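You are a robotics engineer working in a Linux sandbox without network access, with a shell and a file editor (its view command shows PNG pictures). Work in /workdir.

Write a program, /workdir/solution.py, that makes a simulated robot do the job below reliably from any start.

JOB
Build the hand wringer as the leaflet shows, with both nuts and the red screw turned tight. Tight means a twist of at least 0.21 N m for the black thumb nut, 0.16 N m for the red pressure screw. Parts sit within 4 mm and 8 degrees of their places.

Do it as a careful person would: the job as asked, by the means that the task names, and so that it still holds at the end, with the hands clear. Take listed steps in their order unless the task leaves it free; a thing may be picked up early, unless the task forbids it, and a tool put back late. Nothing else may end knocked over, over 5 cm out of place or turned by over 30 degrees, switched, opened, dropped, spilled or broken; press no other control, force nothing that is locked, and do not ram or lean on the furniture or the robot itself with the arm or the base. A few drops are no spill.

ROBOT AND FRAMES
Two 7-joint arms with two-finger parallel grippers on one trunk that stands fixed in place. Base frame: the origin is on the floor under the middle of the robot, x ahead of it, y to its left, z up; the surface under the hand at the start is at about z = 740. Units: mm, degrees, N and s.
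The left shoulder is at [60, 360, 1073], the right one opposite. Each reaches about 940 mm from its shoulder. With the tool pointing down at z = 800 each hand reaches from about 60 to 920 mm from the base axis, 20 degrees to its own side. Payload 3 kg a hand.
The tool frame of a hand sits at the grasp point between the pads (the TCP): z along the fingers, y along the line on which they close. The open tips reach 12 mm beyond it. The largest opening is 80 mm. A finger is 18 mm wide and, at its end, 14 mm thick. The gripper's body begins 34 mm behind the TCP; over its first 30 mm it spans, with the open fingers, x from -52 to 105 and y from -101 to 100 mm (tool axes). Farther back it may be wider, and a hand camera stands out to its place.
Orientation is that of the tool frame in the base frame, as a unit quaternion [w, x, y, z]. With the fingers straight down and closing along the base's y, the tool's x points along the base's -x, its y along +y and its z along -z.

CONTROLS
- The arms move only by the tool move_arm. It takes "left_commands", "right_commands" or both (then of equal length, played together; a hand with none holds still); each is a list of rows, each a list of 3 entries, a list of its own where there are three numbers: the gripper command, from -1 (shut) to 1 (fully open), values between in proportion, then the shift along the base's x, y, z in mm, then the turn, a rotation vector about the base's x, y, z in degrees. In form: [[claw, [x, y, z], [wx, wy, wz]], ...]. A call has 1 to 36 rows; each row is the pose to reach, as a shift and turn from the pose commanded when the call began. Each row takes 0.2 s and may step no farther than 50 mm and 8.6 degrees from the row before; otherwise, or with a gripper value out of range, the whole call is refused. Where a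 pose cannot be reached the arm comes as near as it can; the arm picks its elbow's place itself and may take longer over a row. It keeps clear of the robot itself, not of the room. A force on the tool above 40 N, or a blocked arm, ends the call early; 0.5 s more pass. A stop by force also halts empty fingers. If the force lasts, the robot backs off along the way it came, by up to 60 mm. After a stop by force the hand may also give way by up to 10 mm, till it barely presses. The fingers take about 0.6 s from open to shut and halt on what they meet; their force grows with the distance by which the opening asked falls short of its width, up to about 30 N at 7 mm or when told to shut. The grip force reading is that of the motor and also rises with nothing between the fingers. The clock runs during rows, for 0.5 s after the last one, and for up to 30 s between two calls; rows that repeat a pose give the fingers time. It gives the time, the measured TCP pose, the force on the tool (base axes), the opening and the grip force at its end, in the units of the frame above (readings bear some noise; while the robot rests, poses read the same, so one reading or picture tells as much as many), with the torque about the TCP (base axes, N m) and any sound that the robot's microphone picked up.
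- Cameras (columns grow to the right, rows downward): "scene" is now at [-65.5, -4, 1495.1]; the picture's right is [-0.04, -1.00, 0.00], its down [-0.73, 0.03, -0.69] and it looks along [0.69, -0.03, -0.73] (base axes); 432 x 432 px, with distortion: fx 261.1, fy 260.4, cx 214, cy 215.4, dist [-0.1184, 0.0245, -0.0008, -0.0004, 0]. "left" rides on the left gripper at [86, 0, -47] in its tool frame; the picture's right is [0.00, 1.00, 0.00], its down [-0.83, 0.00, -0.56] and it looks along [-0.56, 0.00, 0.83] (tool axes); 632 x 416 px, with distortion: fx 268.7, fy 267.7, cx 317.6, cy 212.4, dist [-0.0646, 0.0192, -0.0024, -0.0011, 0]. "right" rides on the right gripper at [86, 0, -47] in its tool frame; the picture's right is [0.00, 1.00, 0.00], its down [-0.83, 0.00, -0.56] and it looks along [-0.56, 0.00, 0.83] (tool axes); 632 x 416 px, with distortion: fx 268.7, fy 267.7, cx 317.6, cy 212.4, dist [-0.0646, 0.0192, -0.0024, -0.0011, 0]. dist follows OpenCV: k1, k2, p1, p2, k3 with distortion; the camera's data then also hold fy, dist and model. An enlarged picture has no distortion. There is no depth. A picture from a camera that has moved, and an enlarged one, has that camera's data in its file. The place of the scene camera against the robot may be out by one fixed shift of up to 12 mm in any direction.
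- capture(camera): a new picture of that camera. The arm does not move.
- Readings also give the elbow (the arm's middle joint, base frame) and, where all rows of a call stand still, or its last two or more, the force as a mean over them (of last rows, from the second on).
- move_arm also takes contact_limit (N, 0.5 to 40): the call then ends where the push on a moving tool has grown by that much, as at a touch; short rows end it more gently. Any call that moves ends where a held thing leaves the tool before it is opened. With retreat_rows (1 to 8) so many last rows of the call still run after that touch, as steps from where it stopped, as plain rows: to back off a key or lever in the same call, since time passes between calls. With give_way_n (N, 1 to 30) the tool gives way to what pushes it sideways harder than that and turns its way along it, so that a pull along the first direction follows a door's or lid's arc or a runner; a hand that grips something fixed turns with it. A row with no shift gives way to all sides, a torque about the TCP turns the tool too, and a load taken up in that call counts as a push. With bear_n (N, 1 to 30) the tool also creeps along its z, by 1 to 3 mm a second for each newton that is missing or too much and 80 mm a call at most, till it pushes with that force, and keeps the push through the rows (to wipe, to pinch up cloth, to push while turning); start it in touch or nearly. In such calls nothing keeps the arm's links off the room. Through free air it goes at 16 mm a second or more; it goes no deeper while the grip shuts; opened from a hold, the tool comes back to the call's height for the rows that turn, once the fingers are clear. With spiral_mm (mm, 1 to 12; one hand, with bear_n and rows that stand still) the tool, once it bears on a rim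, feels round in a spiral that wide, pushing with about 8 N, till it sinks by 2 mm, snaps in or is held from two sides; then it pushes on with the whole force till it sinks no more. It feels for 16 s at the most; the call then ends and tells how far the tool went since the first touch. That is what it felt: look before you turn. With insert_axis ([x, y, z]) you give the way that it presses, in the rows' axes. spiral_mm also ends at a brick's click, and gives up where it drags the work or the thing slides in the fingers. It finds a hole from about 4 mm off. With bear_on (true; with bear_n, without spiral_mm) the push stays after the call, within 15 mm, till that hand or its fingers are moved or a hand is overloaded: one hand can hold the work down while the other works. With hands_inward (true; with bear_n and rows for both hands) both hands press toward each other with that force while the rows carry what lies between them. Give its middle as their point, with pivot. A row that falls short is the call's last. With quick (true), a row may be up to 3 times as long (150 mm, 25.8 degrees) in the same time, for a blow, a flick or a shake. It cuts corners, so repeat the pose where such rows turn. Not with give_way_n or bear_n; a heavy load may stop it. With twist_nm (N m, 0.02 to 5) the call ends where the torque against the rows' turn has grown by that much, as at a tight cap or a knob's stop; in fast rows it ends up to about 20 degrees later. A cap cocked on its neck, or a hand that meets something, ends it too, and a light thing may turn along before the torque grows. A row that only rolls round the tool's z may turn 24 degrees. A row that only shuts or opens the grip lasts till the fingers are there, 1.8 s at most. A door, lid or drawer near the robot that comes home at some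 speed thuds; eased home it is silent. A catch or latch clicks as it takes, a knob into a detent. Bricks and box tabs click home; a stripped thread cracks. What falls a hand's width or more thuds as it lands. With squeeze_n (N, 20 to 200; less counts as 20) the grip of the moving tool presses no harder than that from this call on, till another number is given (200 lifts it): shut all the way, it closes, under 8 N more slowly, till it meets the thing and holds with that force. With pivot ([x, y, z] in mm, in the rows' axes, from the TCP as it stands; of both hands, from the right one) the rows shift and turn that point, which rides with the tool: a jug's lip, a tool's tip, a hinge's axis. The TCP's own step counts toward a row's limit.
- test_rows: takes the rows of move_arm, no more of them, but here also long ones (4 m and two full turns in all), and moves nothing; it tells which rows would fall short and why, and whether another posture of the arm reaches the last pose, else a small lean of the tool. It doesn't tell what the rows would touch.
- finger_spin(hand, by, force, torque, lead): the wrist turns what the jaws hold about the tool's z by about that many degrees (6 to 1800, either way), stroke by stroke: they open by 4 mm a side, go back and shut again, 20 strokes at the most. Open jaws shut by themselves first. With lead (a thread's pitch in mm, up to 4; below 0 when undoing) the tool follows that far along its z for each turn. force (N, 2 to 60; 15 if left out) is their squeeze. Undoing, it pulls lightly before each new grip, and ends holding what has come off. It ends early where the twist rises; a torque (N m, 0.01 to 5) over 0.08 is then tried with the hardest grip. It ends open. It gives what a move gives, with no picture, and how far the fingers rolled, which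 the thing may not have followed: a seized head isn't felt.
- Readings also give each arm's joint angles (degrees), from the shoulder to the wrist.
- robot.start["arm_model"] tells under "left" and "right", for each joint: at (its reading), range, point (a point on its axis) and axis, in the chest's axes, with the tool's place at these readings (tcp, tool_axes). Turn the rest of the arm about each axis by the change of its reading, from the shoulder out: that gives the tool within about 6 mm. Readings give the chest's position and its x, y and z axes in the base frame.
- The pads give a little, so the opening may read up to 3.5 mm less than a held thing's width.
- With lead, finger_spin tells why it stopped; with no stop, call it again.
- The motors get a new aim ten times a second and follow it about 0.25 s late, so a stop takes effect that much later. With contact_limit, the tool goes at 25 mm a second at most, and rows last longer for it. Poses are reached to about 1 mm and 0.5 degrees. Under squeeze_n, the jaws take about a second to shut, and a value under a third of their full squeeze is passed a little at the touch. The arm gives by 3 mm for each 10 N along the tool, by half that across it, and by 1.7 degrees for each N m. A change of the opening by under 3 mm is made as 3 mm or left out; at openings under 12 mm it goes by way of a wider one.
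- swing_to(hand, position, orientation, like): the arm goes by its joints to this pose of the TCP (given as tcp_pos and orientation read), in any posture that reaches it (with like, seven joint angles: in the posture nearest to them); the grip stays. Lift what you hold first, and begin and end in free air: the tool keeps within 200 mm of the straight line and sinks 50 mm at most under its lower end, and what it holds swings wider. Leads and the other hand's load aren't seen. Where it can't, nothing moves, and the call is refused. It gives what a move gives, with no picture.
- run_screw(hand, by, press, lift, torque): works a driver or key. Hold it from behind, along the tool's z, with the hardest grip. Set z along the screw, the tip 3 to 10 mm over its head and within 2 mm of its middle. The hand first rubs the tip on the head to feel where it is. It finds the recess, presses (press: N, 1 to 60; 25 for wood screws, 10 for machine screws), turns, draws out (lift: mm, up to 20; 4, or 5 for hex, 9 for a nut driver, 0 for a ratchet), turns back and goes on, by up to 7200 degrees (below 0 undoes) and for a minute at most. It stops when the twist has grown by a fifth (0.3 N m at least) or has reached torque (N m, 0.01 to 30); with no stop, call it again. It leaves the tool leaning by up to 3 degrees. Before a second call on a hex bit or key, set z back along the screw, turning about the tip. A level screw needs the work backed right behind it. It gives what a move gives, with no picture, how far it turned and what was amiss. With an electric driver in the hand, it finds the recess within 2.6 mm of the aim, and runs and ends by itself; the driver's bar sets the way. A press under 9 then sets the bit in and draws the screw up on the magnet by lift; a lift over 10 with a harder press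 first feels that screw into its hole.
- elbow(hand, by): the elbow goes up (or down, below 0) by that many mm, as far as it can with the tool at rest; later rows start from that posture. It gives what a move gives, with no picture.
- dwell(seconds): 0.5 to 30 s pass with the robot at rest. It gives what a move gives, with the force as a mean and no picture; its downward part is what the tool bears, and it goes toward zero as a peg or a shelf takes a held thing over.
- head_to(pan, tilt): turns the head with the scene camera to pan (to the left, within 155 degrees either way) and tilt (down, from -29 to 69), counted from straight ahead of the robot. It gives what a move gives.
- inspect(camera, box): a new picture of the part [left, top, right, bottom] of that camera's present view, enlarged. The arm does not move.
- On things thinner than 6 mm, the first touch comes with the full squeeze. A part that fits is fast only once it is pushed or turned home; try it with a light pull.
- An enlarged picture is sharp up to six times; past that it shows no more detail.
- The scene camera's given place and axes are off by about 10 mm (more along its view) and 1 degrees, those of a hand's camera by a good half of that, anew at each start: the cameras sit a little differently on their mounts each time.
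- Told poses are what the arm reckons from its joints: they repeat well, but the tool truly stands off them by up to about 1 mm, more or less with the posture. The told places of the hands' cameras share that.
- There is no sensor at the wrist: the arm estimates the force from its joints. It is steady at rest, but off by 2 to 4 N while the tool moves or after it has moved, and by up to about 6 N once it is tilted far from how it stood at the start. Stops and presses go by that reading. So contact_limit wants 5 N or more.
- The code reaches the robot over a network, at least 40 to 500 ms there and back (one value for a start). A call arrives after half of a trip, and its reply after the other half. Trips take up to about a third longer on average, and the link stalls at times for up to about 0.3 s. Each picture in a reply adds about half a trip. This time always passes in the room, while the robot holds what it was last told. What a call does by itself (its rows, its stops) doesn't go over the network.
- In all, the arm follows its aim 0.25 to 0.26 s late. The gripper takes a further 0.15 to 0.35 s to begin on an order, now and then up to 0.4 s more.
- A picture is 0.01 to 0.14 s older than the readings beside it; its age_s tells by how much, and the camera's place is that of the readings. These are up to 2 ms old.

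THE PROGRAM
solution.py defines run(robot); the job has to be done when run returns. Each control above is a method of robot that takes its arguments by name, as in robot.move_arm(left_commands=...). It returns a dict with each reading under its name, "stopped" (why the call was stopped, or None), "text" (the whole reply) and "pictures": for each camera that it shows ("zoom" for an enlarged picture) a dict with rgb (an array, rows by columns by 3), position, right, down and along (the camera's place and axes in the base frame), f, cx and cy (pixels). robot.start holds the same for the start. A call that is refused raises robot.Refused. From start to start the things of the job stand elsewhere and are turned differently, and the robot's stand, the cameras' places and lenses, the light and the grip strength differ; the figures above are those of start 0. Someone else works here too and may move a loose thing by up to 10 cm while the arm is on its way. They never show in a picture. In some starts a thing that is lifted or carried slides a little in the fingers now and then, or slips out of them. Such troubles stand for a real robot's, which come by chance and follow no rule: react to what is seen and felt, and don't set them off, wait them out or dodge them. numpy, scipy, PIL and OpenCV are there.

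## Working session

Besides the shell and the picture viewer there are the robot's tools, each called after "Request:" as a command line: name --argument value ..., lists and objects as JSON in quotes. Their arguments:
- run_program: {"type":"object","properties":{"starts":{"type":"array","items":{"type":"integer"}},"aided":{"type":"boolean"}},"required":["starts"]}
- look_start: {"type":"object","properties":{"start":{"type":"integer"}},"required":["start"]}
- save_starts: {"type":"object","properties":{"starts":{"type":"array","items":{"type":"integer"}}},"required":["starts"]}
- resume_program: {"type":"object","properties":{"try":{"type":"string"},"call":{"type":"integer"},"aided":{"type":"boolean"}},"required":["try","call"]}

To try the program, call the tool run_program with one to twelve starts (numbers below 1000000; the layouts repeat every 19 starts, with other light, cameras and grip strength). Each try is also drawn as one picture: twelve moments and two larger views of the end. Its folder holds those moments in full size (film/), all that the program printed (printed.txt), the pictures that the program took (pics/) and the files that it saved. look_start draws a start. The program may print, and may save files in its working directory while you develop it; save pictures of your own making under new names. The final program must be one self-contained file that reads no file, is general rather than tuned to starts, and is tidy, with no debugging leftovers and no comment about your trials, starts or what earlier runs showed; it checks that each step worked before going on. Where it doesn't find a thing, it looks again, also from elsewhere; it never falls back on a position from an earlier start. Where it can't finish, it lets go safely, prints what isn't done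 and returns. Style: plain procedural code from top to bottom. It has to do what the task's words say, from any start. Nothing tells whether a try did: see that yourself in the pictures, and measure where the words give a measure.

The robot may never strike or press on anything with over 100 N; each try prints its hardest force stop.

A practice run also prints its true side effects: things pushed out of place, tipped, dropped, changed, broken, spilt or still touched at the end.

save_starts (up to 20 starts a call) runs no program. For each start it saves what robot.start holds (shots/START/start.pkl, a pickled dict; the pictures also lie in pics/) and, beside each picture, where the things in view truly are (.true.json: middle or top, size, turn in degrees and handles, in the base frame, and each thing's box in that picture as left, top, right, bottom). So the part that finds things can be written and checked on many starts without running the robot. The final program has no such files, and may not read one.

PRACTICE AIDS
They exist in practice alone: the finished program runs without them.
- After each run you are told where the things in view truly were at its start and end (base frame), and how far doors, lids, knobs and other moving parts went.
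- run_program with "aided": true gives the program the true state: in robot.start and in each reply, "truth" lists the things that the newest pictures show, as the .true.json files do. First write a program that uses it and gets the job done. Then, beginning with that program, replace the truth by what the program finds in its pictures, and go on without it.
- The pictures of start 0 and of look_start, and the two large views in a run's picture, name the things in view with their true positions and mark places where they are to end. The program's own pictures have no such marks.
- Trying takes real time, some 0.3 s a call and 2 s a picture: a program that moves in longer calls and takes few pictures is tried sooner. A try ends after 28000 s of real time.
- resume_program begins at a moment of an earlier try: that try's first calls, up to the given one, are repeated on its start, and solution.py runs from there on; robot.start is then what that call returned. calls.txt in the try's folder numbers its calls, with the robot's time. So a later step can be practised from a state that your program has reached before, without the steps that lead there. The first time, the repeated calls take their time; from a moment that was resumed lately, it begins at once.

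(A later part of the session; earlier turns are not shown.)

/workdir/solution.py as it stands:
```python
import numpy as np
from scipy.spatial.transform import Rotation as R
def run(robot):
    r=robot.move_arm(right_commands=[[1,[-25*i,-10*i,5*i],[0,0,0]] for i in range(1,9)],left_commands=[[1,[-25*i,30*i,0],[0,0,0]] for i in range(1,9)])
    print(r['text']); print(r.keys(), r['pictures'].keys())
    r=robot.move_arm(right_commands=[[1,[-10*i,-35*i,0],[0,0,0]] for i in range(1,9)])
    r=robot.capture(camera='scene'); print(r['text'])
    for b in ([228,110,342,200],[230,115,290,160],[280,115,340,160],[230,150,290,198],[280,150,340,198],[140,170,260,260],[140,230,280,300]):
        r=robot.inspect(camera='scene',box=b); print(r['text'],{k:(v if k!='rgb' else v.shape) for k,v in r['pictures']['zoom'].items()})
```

Request:
run_program --starts '[0]' --aided true

```text
start 0: the program ran to its end; ended at 6 s after 10 calls; force stops 0; side effects: none; picture: runs/002_start0/film.png
truly, at the start (base frame, mm): drip gutter middle [425.0, -435.0, 761.0], turned 0.0 degrees; crank roller middle [344.0, -22.0, 765.0], turned -90.0 degrees; plain roller middle [425.0, 226.0, 770.0], turned 0.0 degrees; bearing block middle [602.0, 416.0, 764.0], turned 47.0 degrees; red spring middle [600.0, 280.0, 761.0], turned -90.0 degrees; apron board middle [420.0, 315.0, 759.0], turned 0.0 degrees; bearing block middle [600.0, 340.0, 764.0], turned -90.0 degrees; red spring middle [600.0, 225.0, 761.0], turned -90.0 degrees; apron board middle [420.0, 397.0, 759.0], turned 0.0 degrees; black pressure beam middle [425.0, -260.0, 761.0], turned 0.0 degrees; green top bar middle [425.0, -342.0, 766.0], turned 0.0 degrees; black thumb nut middle [602.0, -244.0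, 756.0], turned 22.0 degrees; black thumb nut middle [600.0, -340.0, 756.0], turned -90.0 degrees; red pressure screw middle [595.0, -430.0, 784.0], turned -90.0 degrees; screw holder middle [595.0, -430.0, 769.0], turned -90.0 degrees; wringer leaflet middle [812.0, -352.0, 873.0], turned -90.0 degrees
truly, at the end (base frame, mm): drip gutter middle [425.0, -435.0, 761.0], turned 0.0 degrees; crank roller middle [344.0, -22.0, 765.0], turned -90.0 degrees; plain roller middle [425.0, 226.0, 770.0], turned 0.0 degrees; bearing block middle [602.0, 416.0, 764.0], turned 47.0 degrees; red spring middle [600.0, 280.0, 761.0], turned -90.0 degrees; apron board middle [420.0, 315.0, 759.0], turned 0.0 degrees; bearing block middle [600.0, 340.0, 764.0], turned -90.0 degrees; red spring middle [600.0, 225.0, 761.0], turned -90.0 degrees; apron board middle [420.0, 397.0, 759.0], turned 0.0 degrees; black pressure beam middle [425.0, -260.0, 761.0], turned 0.0 degrees; green top bar middle [425.0, -342.0, 766.0], turned 0.0 degrees; black thumb nut middle [602.0, -244.0, 756.0], turned 22.0 degrees; black thumb nut middle [600.0, -340.0, 756.0], turned -90.0 degrees; red pressure screw middle [595.0, -430.0, 784.0], turned -90.0 degrees
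'left_joint angles', 'left_elbow', 'right_tcp_pos', 'right_orientation', 'right_contact_force', 'right_moment', 'right_opening', 'right_grip_force', 'right_joint angles', 'right_elbow', "left joints allow a turn about the tool's z of", "right joints allow a turn about the tool's z of", 'chest position', 'chest axes', 'head pan, tilt', 'truth', 'pictures']) dict_keys([])
taken
3.59 times; it has an f, cx and cy of its own {'position': array([ -65.5,   -4.1, 1495.1]), 'right': array([-0.0411, -0.9992,  0.    ]), 'down': array([-0.7262,  0.0299, -0.6868]), 'along': array([ 0.6862, -0.0282, -0.7268]), 'f': 937.1, 'cx': -50.4, 'cy': 442.5, 'age_s': 0.129, 'rgb': (432, 432, 3)}
6.96 times; it has an f, cx and cy of its own {'position': array([ -65.5,   -4. , 1495.1]), 'right': array([-0.0411, -0.9992,  0.    ]), 'down': array([-0.7262,  0.0298, -0.6868]), 'along': array([ 0.6862, -0.0282, -0.7268]), 'f': 1817.3, 'cx': -112.2, 'cy': 770.2, 'age_s': 0.129, 'rgb': (432, 432, 3)}
6.64 times; it has an f, cx and cy of its own {'position': array([ -65.5,   -4. , 1495.1]), 'right': array([-0.041 , -0.9992,  0.    ]), 'down': array([-0.7262,  0.0298, -0.6868]), 'along': array([ 0.6862, -0.0282, -0.7268]), 'f': 1733.2, 'cx': -444.0, 'cy': 752.0, 'age_s': 0.129, 'rgb': (432, 432, 3)}
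7.05 times; it has an f, cx and cy of its own {'position': array([ -65.5,   -4. , 1495.1]), 'right': array([-0.0411, -0.9992,  0.    ]), 'down': array([-0.7262,  0.0298, -0.6868]), 'along': array([ 0.6862, -0.0282, -0.7268]), 'f': 1839.7, 'cx': -112.9, 'cy': 512.2, 'age_s': 0.115, 'rgb': (432, 432, 3)}
6.75 times; it has an f, cx and cy of its own {'position': array([ -65.5,   -4. , 1495.1]), 'right': array([-0.0411, -0.9992,  0.    ]), 'down': array([-0.7262,  0.0298, -0.6868]), 'along': array([ 0.6862, -0.0282, -0.7268]), 'f': 1761.3, 'cx': -449.3, 'cy': 504.3, 'age_s': 0.115, 'rgb': (432, 432, 3)}
3.56 times; it has an f, cx and cy of its own {'position': array([ -65.5,   -4. , 1495.1]), 'right': array([-0.0411, -0.9992,  0.    ]), 'down': array([-0.7262,  0.0298, -0.6868]), 'along': array([ 0.6862, -0.0282, -0.7268]), 'f': 929.8, 'cx': 266.9, 'cy': 217.2, 'age_s': 0.115, 'rgb': (432, 432, 3)}
3.02 times; it has an f, cx and cy of its own {'position': array([ -65.5,   -4. , 1495.1]), 'right': array([-0.0411, -0.9992,  0.    ]), 'down': array([-0.7262,  0.0298, -0.6868]), 'along': array([ 0.6862, -0.0282, -0.7268]), 'f': 788.5, 'cx': 228.3, 'cy': 62.6, 'age_s': 0.114, 'rgb': (432, 432, 3)}
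```

```bash
cd /workdir; ls -R runs; cut -c1-600 runs/002_start0/printed.txt | head -40; cat runs/002_start0/calls.txt | cut -c1-200; cat > mont.py <<'E'
import sys
from PIL import Image
# usage: mont.py out cols scale files...
out,cols,sc=sys.argv[1],int(sys.argv[2]),float(sys.argv[3]); fs=sys.argv[4:]
ims=[Image.open(f).convert('RGB') for f in fs]
ims=[i.resize((int(i.width*sc),int(i.height*sc)),Image.LANCZOS) for i in ims]
w=max(i.width for i in ims);h=max(i.height for i in ims)
W=Image.new('RGB',(w*cols,h*((len(ims)+cols-1)//cols)))
for k,i in enumerate(ims): W.paste(i,((k%cols)*w,(k//cols)*h))
W.save(out)
E
python3 mont.py pics/m.png 3 1.4 $(ls runs/002_start0/pics/*zoom*.png | tail -6)
```

```text
runs:
002_start0

runs/002_start0:
calls.txt
film
film.png
pics
printed.txt
solution.py

runs/002_start0/film:
00_0s.png
01_0s.png
02_5s.png
03_5s.png
04_5s.png
05_5s.png
06_5s.png
07_5s.png
08_5s.png
09_5s.png
10_6s.png
11_6s.png

runs/002_start0/pics:
000_left.json
000_left.png
000_right.json
000_right.png
000_scene.json
000_scene.png
004_scene.json
004_scene.png
005_zoom.json
005_zoom.png
006_zoom.json
006_zoom.png
007_zoom.json
007_zoom.png
008_zoom.json
008_zoom.png
009_zoom.json
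009_zoom.png
010_zoom.json
010_zoom.png
011_zoom.json
011_zoom.png
time_s: 2.2
left_tcp_pos: [430.1, 478.3, 1108.5]
left_orientation: [0.0, -0.001, 1.0, -0.002]
left_contact_force: [1.3, 0.4, 0.5]
left_moment: [0.01, 0.08, 0.01]
left_opening: 80.0
left_grip_force: 0.0
left_joint angles: [-4.8, -30.5, -11.5, 142.5, -6.0, 67.5, -12.4]
left_elbow: [-31.9, 369.0, 1385.8]
right_tcp_pos: [385.1, -409.7, 1130.6]
right_orientation: [0.001, -0.001, 1.0, 0.001]
right_contact_force: [3.9, 2.6, 1.0]
right_moment: [-0.29, 0.48, 0.05]
right_opening: 80.0
right_grip_force: 0.2
right_joint angles: [-3.4, -42.4, -4.4, 148.0, -3.0, 74.3, -5.9]
right_elbow: [-93.1, -357.1, 1362.1]
left joints allow a turn about the tool's z of: [250.0, -190.0]
right joints allow a turn about the tool's z of: [190.0, -260.0]
chest position: [0.2, -0.0, 1073.0]
chest axes: [[1.0, 0.0, -0.0003], [0.0, 1.0, 0.0001], [0.0003, -0.0001, 1.0]]
head pan, tilt: [-2.4, 46.6]
dict_keys(['stopped', 'text', 'time_s', 'left_tcp_pos', 'left_orientation', 'left_contact_force', 'left_moment', 'left_opening', 'left_grip_force', 'left_joint angles', 'left_elbow', 'right_tcp_pos', 'right_orientation', 'right_contact_force', 'right_moment', 'right_opening', 'right_grip_force', 'right_joint angles', 'right_elbow', "left joints allow a turn about the tool's z of", "right joints allow a turn about the tool's z of", 'chest position', 'chest axes', 'head pan, tilt', 'truth', 'pictures']) dict_keys([])
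taken
3.59 times; it has an f, cx and cy of its own {'position': array([ -65.5,   -4.1, 1495.1]), 'right': array([-0.0411, -0.9992,  0.    ]), 'down': array([-0.7262,  0.0299, -0.6868]), 'along': array([ 0.6862, -0.0282, -0.7268]), 'f': 937.1, 'cx': -50.4, 'cy': 442.5, 'age_s': 0.129, 'rgb': (432, 432, 3)}
6.96 times; it has an f, cx and cy of its own {'position': array([ -65.5,   -4. , 1495.1]), 'right': array([-0.0411, -0.9992,  0.    ]), 'down': array([-0.7262,  0.0298, -0.6868]), 'along': array([ 0.6862, -0.0282, -0.7268]), 'f': 1817.3, 'cx': -112.2, 'cy': 770.2, 'age_s': 0.129, 'rgb': (432, 432, 3)}
6.64 times; it has an f, cx and cy of its own {'position': array([ -65.5,   -4. , 1495.1]), 'right': array([-0.041 , -0.9992,  0.    ]), 'down': array([-0.7262,  0.0298, -0.6868]), 'along': array([ 0.6862, -0.0282, -0.7268]), 'f': 1733.2, 'cx': -444.0, 'cy': 752.0, 'age_s': 0.129, 'rgb': (432, 432, 3)}
7.05 times; it has an f, cx and cy of its own {'position': array([ -65.5,   -4. , 1495.1]), 'right': array([-0.0411, -0.9992,  0.    ]), 'down': array([-0.7262,  0.0298, -0.6868]), 'along': array([ 0.6862, -0.0282, -0.7268]), 'f': 1839.7, 'cx': -112.9, 'cy': 512.2, 'age_s': 0.115, 'rgb': (432, 432, 3)}
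6.75 times; it has an f, cx and cy of its own {'position': array([ -65.5,   -4. , 1495.1]), 'right': array([-0.0411, -0.9992,  0.    ]), 'down': array([-0.7262,  0.0298, -0.6868]), 'along': array([ 0.6862, -0.0282, -0.7268]), 'f': 1761.3, 'cx': -449.3, 'cy': 504.3, 'age_s': 0.115, 'rgb': (432, 432, 3)}
3.56 times; it has an f, cx and cy of its own {'position': array([ -65.5,   -4. , 1495.1]), 'right': array([-0.0411, -0.9992,  0.    ]), 'down': array([-0.7262,  0.0298, -0.6868]), 'along': array([ 0.6862, -0.0282, -0.7268]), 'f': 929.8, 'cx': 266.9, 'cy': 217.2, 'age_s': 0.115, 'rgb': (432, 432, 3)}
3.02 times; it has an f, cx and cy of its own {'position': array([ -65.5,   -4. , 1495.1]), 'right': array([-0.0411, -0.9992,  0.    ]), 'down': array([-0.7262,  0.0298, -0.6868]), 'along': array([ 0.6862, -0.0282, -0.7268]), 'f': 788.5, 'cx': 228.3, 'cy': 62.6, 'age_s': 0.114, 'rgb': (432, 432, 3)}
1 2.2 s move_arm
2 5.1 s move_arm
3 5.2 s capture
4 5.3 s inspect
5 5.4 s inspect
6 5.5 s inspect
7 5.6 s inspect
8 5.7 s inspect
9 5.8 s inspect
10 5.9 s inspect
```

View /workdir/pics/m.png

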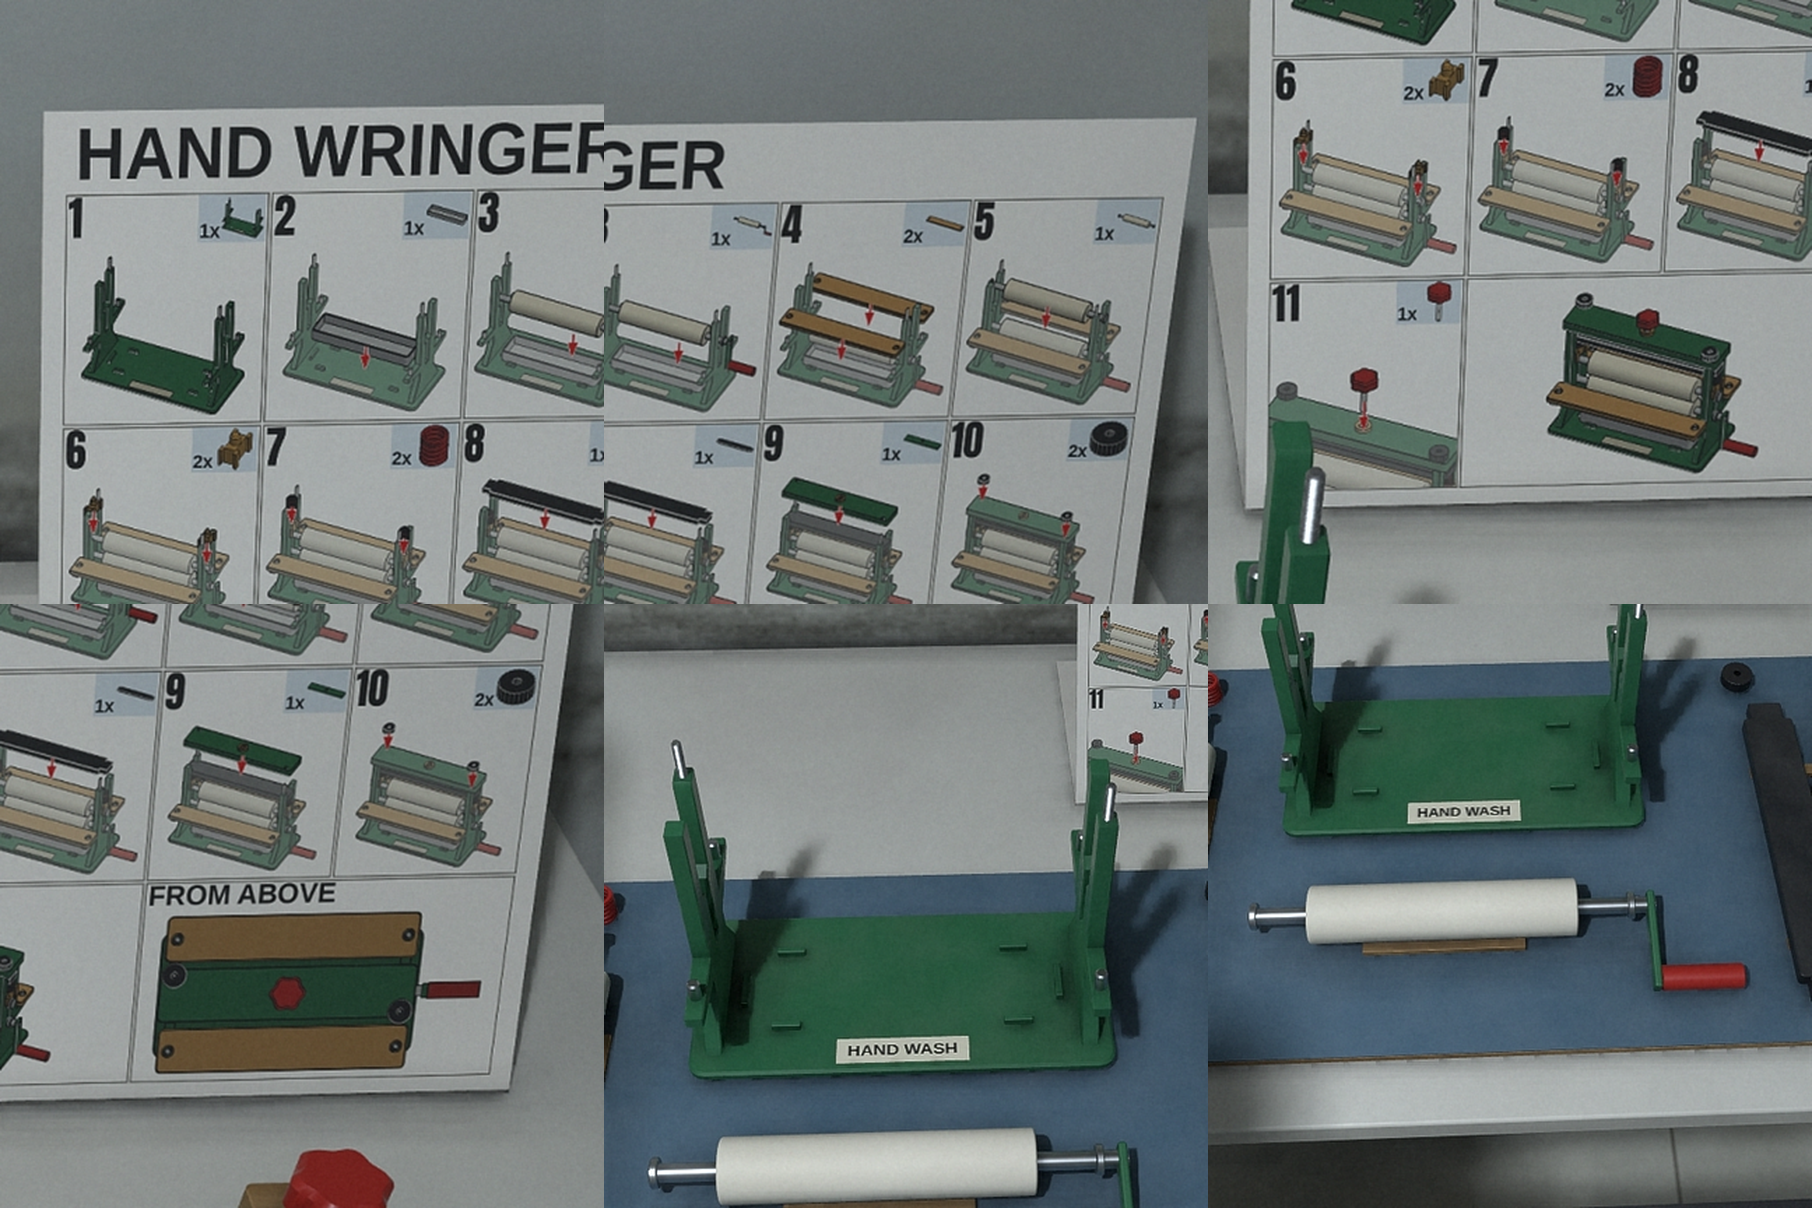

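```bash
cd /workdir; mkdir -p dev; cat > dev/base0.py <<'E'
import numpy as np, pickle, time
from scipy.spatial.transform import Rotation as Rot
S={}
DOWN=np.diag([-1.,1,-1])
def rz(a): return Rot.from_euler('z',a,degrees=True).as_matrix()
def ry(a): return Rot.from_euler('y',a,degrees=True).as_matrix()
def rx(a): return Rot.from_euler('x',a,degrees=True).as_matrix()
def pose(h):
    r=S['r']; q=r[h+'_orientation']
    return np.array(r[h+'_tcp_pos'],float),Rot.from_quat([q[1],q[2],q[3],q[0]]).as_matrix()
def init(robot):
    S['robot']=robot; S['r']=robot.start; S['g']={'left':1,'right':1}
def go(h,p,Rm=None,g=None,step=40,hold=0,**kw):
    p0,R0=pose(h)
    if Rm is None: Rm=R0
    if g is not None: S['g'][h]=g
    d=np.array(p,float)-p0; w=Rot.from_matrix(Rm@R0.T).as_rotvec(degrees=True)
    n=int(max(1,np.ceil(np.linalg.norm(d)/step),np.ceil(np.linalg.norm(w)/8)))
    rows=[[S['g'][h],(d*k/n).tolist(),(w*k/n).tolist()] for k in range(1,n+1)]
    rows+=rows[-1:]*hold
    S['r']=S['robot'].move_arm(**{h+'_commands':rows},**kw)
    p1,R1=pose(h)
    print(h,'to',np.round(p,1),'err',np.round(p1-p,1),np.round(Rot.from_matrix(R1@Rm.T).as_rotvec(degrees=True),1),S['r']['stopped'],S['r'][h+'_contact_force'],S['r'][h+'_joint angles'],S['r']['time_s'])
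    return S['r']
CAM=np.array([86.,0,-47]); AL=np.array([-0.562,0,0.8271])
def view(h,target,dist,az,el):
    # camera looks toward azimuth az (0=+x), el degrees off the vertical
    Rm=rz(az)@ry(-(el-34.2))@DOWN
    p=np.array(target,float)-Rm@(CAM+dist*AL)
    return p,Rm
def proj(h,X):
    p,Rm=pose(h); c=S['robot'].start['pictures'][h]
    v=Rm.T@(np.array(X,float)-p)-CAM
    x=v[1]/(v@AL); y=(v@[-0.8271,0,-0.562])/(v@AL)
    k=c['dist']; r2=x*x+y*y; f=1+k[0]*r2+k[1]*r2*r2
    return np.array([c['cx']+c['f']*x*f,c['cy']+c['fy']*y*f]), v@AL
def zoom(h,X,rad):
    u,d=proj(h,X); r=max(35,rad*268/d)
    b=[u[0]-r*1.52,u[1]-r,u[0]+r*1.52,u[1]+r]
    b=[int(max(0,b[0])),int(max(0,b[1])),int(min(632,b[2])),int(min(416,b[3]))]
    return S['robot'].inspect(camera=h,box=b)
E
cat > dev/e1.py <<'E'
def run(robot):
    init(robot)
    print({k:v for k,v in robot.start['pictures']['left'].items() if k!='rgb'})
    go('left',[430,450,1100])
    h='right'
    go(h,*view(h,[790,-352,873],300,0,65))
    robot.capture(camera=h)
    for y in (-210,-350,-490):
        for z,x in ((800,750),(870,775),(935,800)):
            zoom(h,[x,y,z],50)
E
cat dev/base0.py dev/e1.py > solution.py
```

```text
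(no output)
```

Request:
run_program --starts '[0]' --aided true

```text
start 0: the program ran to its end; ended at 5 s after 12 calls; force stops 0; side effects: none; picture: runs/003_start0/film.png
truly, at the start (base frame, mm): drip gutter middle [425.0, -435.0, 761.0], turned 0.0 degrees; crank roller middle [344.0, -22.0, 765.0], turned -90.0 degrees; plain roller middle [425.0, 226.0, 770.0], turned 0.0 degrees; bearing block middle [602.0, 416.0, 764.0], turned 47.0 degrees; red spring middle [600.0, 280.0, 761.0], turned -90.0 degrees; apron board middle [420.0, 315.0, 759.0], turned 0.0 degrees; bearing block middle [600.0, 340.0, 764.0], turned -90.0 degrees; red spring middle [600.0, 225.0, 761.0], turned -90.0 degrees; apron board middle [420.0, 397.0, 759.0], turned 0.0 degrees; black pressure beam middle [425.0, -260.0, 761.0], turned 0.0 degrees; green top bar middle [425.0, -342.0, 766.0], turned 0.0 degrees; black thumb nut middle [602.0, -244.0, 756.0], turned 22.0 degrees; black thumb nut middle [600.0, -340.0, 756.0], turned -90.0 degrees; red pressure screw middle [595.0, -430.0, 784.0], turned -90.0 degrees; screw holder middle [595.0, -430.0, 769.0], turned -90.0 degrees; wringer leaflet middle [812.0, -352.0, 873.0], turned -90.0 degrees
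truly, at the end (base frame, mm): drip gutter middle [425.0, -435.0, 761.0], turned 0.0 degrees; crank roller middle [344.0, -22.0, 765.0], turned -90.0 degrees; plain roller middle [425.0, 226.0, 770.0], turned 0.0 degrees; bearing block middle [602.0, 416.0, 764.0], turned 47.0 degrees; red spring middle [600.0, 280.0, 761.0], turned -90.0 degrees; apron board middle [420.0, 315.0, 759.0], turned 0.0 degrees; bearing block middle [600.0, 340.0, 764.0], turned -90.0 degrees; red spring middle [600.0, 225.0, 761.0], turned -90.0 degrees; apron board middle [420.0, 397.0, 759.0], turned 0.0 degrees; black pressure beam middle [425.0, -260.0, 761.0], turned 0.0 degrees; green top bar middle [425.0, -342.0, 766.0], turned 0.0 degrees; black thumb nut middle [602.0, -244.0, 756.0], turned 22.0 degrees; black thumb nut middle [600.0, -340.0, 756.0], turned -90.0 degrees; red pressure screw middle [595.0, -430.0, 784.0], turned -90.0 degrees; screw holder middle [595.0, -430.0, 769.0], turned -90.0 degrees; wringer leaflet middle [812.0, -352.0, 873.0], turned -90.0 degrees
{'position': array([ 545.1,  238.2, 1157. ]), 'right': array([-2.2e-03,  1.0e+00, -6.0e-04]), 'down': array([0.8272, 0.0021, 0.5619]), 'along': array([ 5.619e-01,  7.000e-04, -8.272e-01]), 'f': 268.7, 'cx': 317.6, 'cy': 212.4, 'fy': 267.7, 'dist': array([-0.0646,  0.0192, -0.0024, -0.0011,  0.    ]), 'model': 'radial', 'age_s': 0.133}
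left to [ 430  450 1100] err [-0.1 -0.5 -0.8] [-0.1 -0.1 -0. ] None [1.2, 0.5, 0.7] [-3.2, -31.5, -9.4, 144.9, -5.2, 66.2, -9.1] 2.2
right to [ 616.1 -352.  1003.5] err [-0.8 -0.2 -0.3] [ 0.2 -0.1  0.1] None [2.2, 1.1, 0.8] [0.1, -1.4, 0.7, 144.0, -0.8, 6.5, 1.5] 3.7
```

```bash
cd /workdir; python3 mont.py pics/m.png 3 1 $(ls runs/003_start0/pics/*zoom*.png); python3 -c "
from PIL import Image
Image.open('pics/m.png').rotate(180).save('pics/m.png')"
```

```text
(no output)
```

View /workdir/pics/m.png

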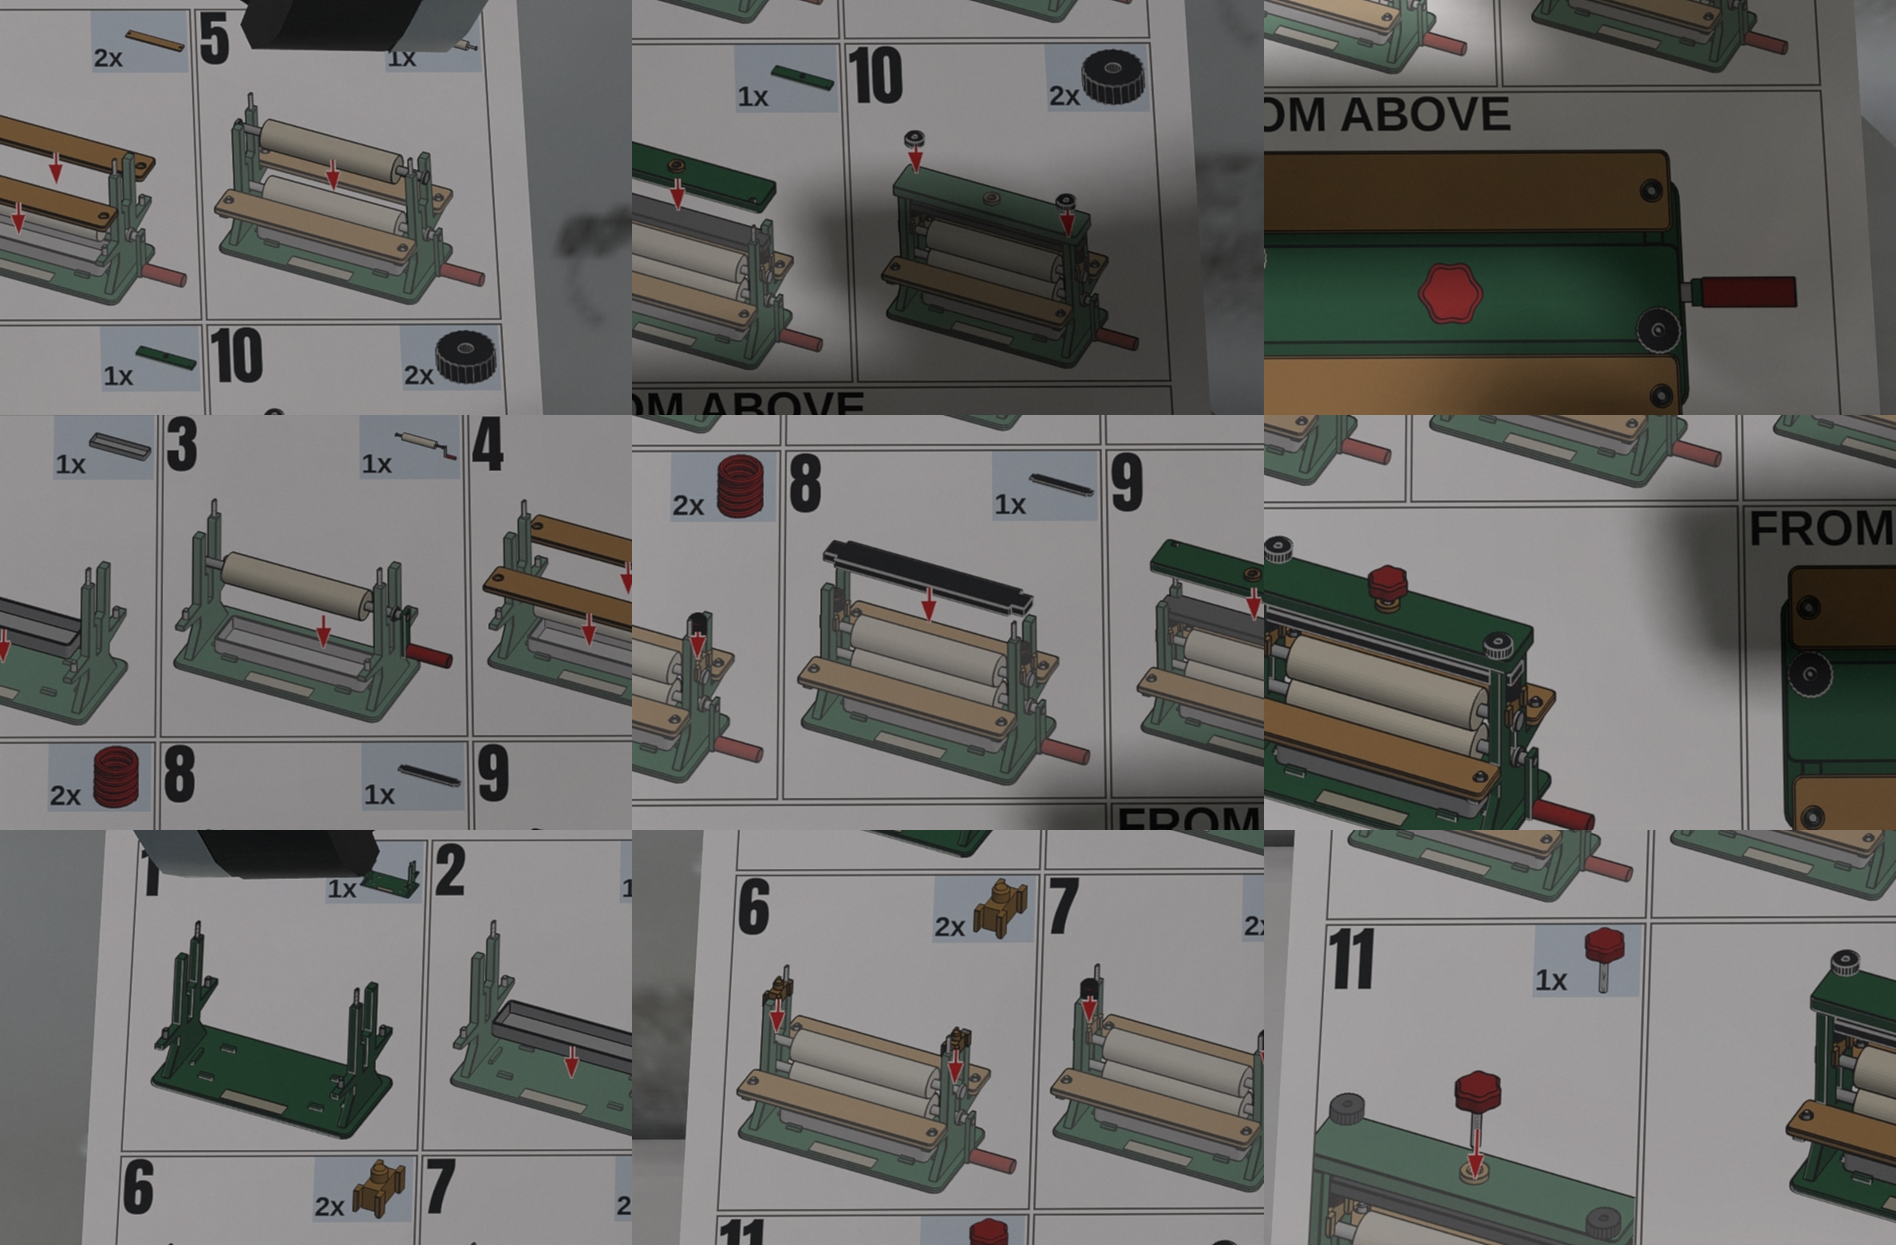

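```bash
cd /workdir; cat > dev/e2.py <<'E'
def run(robot):
    init(robot)
    go('right',[400,-520,1100])
    h='left'
    go(h,[500,300,1100])
    def shots(t,d,az,el,zs,cap=True):
        p,Rm=view(h,t,d,az,el)
        p0,_=pose(h)
        go(h,[p0[0],p0[1],max(p0[2],1060)]); go(h,[p[0],p[1],max(p[2],1060)],Rm); go(h,p,Rm,hold=2)
        if cap: robot.capture(camera=h)
        for X,r in zs: zoom(h,X,r)
    shots([515,60,860],330,0,55,[([515,127,930],50),([515,127,850],60),([515,100,770],70),([515,-127,930],50),([515,0,760],110)])
    shots([515,127,860],300,-90,65,[([515,127,930],50),([515,127,850],60),([515,127,780],60),([515,-127,860],120)])
    shots([515,100,860],330,-90,10,[([515,127,930],50),([515,127,850],60),([515,0,760],150)])
    shots([515,0,860],330,0,10,[([515,127,930],60),([515,-127,930],60),([515,0,760],110)])
    shots([600,340,760],200,0,10,[([600,340,764],28),([600,280,761],28),([540,315,761],30),([550,226,770],40)])
    shots([600,340,760],200,0,60,[([600,340,764],28),([600,280,761],28),([650,445,758],28)])
    shots([600,340,760],200,-90,60,[([600,340,764],28),([540,315,761],30),([550,226,770],40)])
    shots([420,320,760],330,-90,10,[([420,320,760],130)])
    shots([420,320,760],300,-90,60,[([420,320,760],110)])
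    robot.inspect(camera=h,box=[120,270,260,400])
    robot.inspect(camera=h,box=[390,270,530,400])
E
cat dev/base0.py dev/e2.py > solution.py
```

```text
(no output)
```

Request:
run_program --starts '[1]' --aided true

```text
start 1: the program ran to its end; ended at 62 s after 67 calls; force stops 0; side effects: none; picture: runs/004_start1/film.png
truly, at the start (base frame, mm): drip gutter middle [425.0, -435.0, 761.0], turned 0.0 degrees; crank roller middle [344.0, -22.0, 765.0], turned -90.0 degrees; plain roller middle [425.0, 226.0, 770.0], turned 0.0 degrees; bearing block middle [650.0, 445.0, 758.0], turned 3.0 degrees; red spring middle [600.0, 280.0, 761.0], turned -90.0 degrees; apron board middle [420.0, 315.0, 759.0], turned 0.0 degrees; bearing block middle [600.0, 340.0, 764.0], turned -90.0 degrees; red spring middle [600.0, 225.0, 761.0], turned -90.0 degrees; apron board middle [420.0, 397.0, 759.0], turned 0.0 degrees; black pressure beam middle [425.0, -260.0, 761.0], turned 0.0 degrees; green top bar middle [425.0, -342.0, 766.0], turned 0.0 degrees; black thumb nut middle [600.0, -280.0, 756.0], turned -90.0 degrees; black thumb nut middle [611.0, -211.0, 756.0], turned -98.0 degrees; red pressure screw middle [595.0, -430.0, 784.0], turned -90.0 degrees; wringer frame middle [515.0, 0.0, 860.0], turned -90.0 degrees; wringer leaflet middle [781.0, -371.0, 873.0], turned -85.0 degrees
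truly, at the end (base frame, mm): drip gutter middle [425.0, -435.0, 761.0], turned 0.0 degrees; crank roller middle [344.0, -22.0, 765.0], turned -90.0 degrees; plain roller middle [425.0, 226.0, 770.0], turned 0.0 degrees; bearing block middle [650.0, 445.0, 758.0], turned 3.0 degrees; red spring middle [600.0, 280.0, 761.0], turned -90.0 degrees; apron board middle [420.0, 315.0, 759.0], turned 0.0 degrees; bearing block middle [600.0, 340.0, 764.0], turned -90.0 degrees; red spring middle [600.0, 225.0, 761.0], turned -90.0 degrees; apron board middle [420.0, 397.0, 759.0], turned 0.0 degrees; black pressure beam middle [425.0, -260.0, 761.0], turned 0.0 degrees; green top bar middle [425.0, -342.0, 766.0], turned 0.0 degrees; black thumb nut middle [600.0, -280.0, 756.0], turned -90.0 degrees; black thumb nut middle [611.0, -211.0, 756.0], turned -98.0 degrees; red pressure screw middle [595.0, -430.0, 784.0], turned -90.0 degrees; screw holder middle [595.0, -430.0, 769.0], turned -90.0 degrees
rr [0. 0. 0.] [0. 0. 0.] None [-0.6, -3.4, 0.7] [59.3, 3.5, -22.8, 108.5, -18.2, 83.5, -49.3] 23.2
left to [ 516.9    0.  1106.9] err [-0.2  0.6  0.6] [-0.1 -0.1  0. ] None [0.5, 0.1, 1.5] [57.8, 19.9, -29.4, 87.1, 20.9, 97.0, 26.6] 27.0
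left to [ 516.9    0.  1106.9] err [-0.1  0.3 -0.6] [-0.1 -0.1  0. ] None [0.9, -0.3, 1.6] [57.8, 20.0, -29.4, 87.2, 20.9, 96.9, 26.5] 28.2
left to [5.1680e+02 3.0000e-01 1.1063e+03] err [0.  0.  0.1] [0. 0. 0.] None [0.9, -0.5, 1.5] [57.8, 20.0, -29.4, 87.2, 20.9, 96.9, 26.5] 29.7
left to [ 624.5  340.  1060. ] err [-0.1 -1.9  0.2] [ 0.1 -0.2 -0.2] None [-0.5, -0.3, 1.0] [37.2, 24.2, -42.5, 91.6, 13.5, 94.6, -8.1] 32.9
left to [624.5 340.  878.8] err [-0.1  1.4  0.3] [ 0.1 -0.2 -0.2] None [-0.4, -0.5, 2.0] [34.0, 36.6, -37.2, 101.7, 20.9, 74.4, -12.6] 35.6
left to [ 624.4  341.4 1060. ] err [-0.2  0.3  0.8] [-0.  -0.1 -0. ] None [-0.5, -0.1, 0.7] [36.5, 23.8, -41.8, 91.8, 13.0, 94.4, -8.1] 38.1
left to [ 524.7  340.  1060. ] err [ 1.  -0.9 -1.1] [0.1 0.1 0.4] None [0.6, 0.4, -0.5] [34.9, -26.9, -34.3, 152.1, -33.5, 28.2, 27.2] 40.1
left to [524.7 340.  855.1] err [-0.7  0.5  0.1] [-0.3  0.1 -0.1] None [-0.2, -0.9, -0.8] [25.6, 13.3, -29.0, 156.4, -28.0, -15.8, 27.5] 42.3
left to [ 524.   340.5 1060. ] err [-0.3  0.6  0.3] [0. 0. 0.] None [1.4, -0.8, -0.2] [30.2, -26.5, -30.0, 152.9, -28.4, 27.0, 22.8] 44.8
left to [ 600.   415.3 1060. ] err [ 0.7 -0.7 -0.7] [-0.  -0.  -0.1] None [0.3, 1.7, -0.6] [87.1, -43.7, -87.6, 117.3, -19.6, 66.1, -81.6] 47.9
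left to [600.  415.3 855.1] err [-0.6 -0.   0.6] [-0. -0. -0.] None [1.1, 2.0, -2.2] [101.6, -52.6, -113.2, 123.7, -32.8, 44.9, -82.8] 50.1
left to [ 599.4  415.3 1060. ] err [0.5 0.2 0.5] [ 0.1 -0.1  0. ] None [0.0, 1.2, -1.5] [86.7, -44.3, -87.2, 117.5, -20.1, 66.3, -81.1] 52.5
left to [ 420.   318.1 1060. ] err [-0.4 -0.2 -0.8] [-0.1 -0.1  0.1] None [0.1, -2.8, 0.3] [58.6, -35.2, -36.5, 146.8, -41.5, 80.2, -46.5] 54.7
left to [ 420.   318.1 1006.9] err [0.4 0.5 0.1] [ 0.1 -0.   0.1] None [-1.9, -3.4, 0.8] [59.5, -30.7, -40.9, 151.0, -44.1, 71.9, -43.9] 56.1
left to [ 420.4  318.6 1060. ] err [-0.1  0.1  0.4] [-0.1 -0.1 -0. ] None [0.8, -2.6, 0.1] [58.2, -35.0, -36.2, 146.7, -41.4, 80.3, -46.8] 57.4
left to [ 420.   481.9 1060. ] err [-0.2 -0.4 -0.8] [ 0.1  0.1 -0.3] None [1.6, 2.6, -1.7] [49.9, -64.8, -66.8, 141.4, -31.4, 78.2, -79.7] 59.6
left to [420.  481.9 905.1] err [0.  0.3 0.4] [-0.  -0.1  0.1] None [1.5, 3.0, -0.6] [54.9, -62.1, -90.0, 149.1, -46.7, 59.6, -82.2] 61.4
```

```bash
cd /workdir; ls runs/004_start1/pics/*.png | wc -l; python3 mont.py pics/m.png 3 1 $(ls runs/004_start1/pics/*.png | tail -n +4 | head -12);  python3 mont.py pics/m2.png 3 1 $(ls runs/004_start1/pics/*.png | tail -n +16 | head -12); python3 mont.py pics/m3.png 3 1 $(ls runs/004_start1/pics/*.png | tail -n +28 | head -15); ls runs/004_start1/pics/*.png | xargs -n1 basename | tr '\n' ' '
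```

```text
41
000_left.png 000_right.png 000_scene.png 007_left.png 008_zoom.png 009_zoom.png 010_zoom.png 011_zoom.png 012_zoom.png 017_left.png 018_zoom.png 019_zoom.png 020_zoom.png 022_zoom.png 027_left.png 028_zoom.png 029_zoom.png 030_zoom.png 035_left.png 036_zoom.png 037_zoom.png 038_zoom.png 043_left.png 044_zoom.png 045_zoom.png 046_zoom.png 047_zoom.png 052_left.png 053_zoom.png 054_zoom.png 055_zoom.png 061_left.png 062_zoom.png 063_zoom.png 064_zoom.png 069_left.png 070_zoom.png 075_left.png 076_zoom.png 077_zoom.png 078_zoom.png 
```

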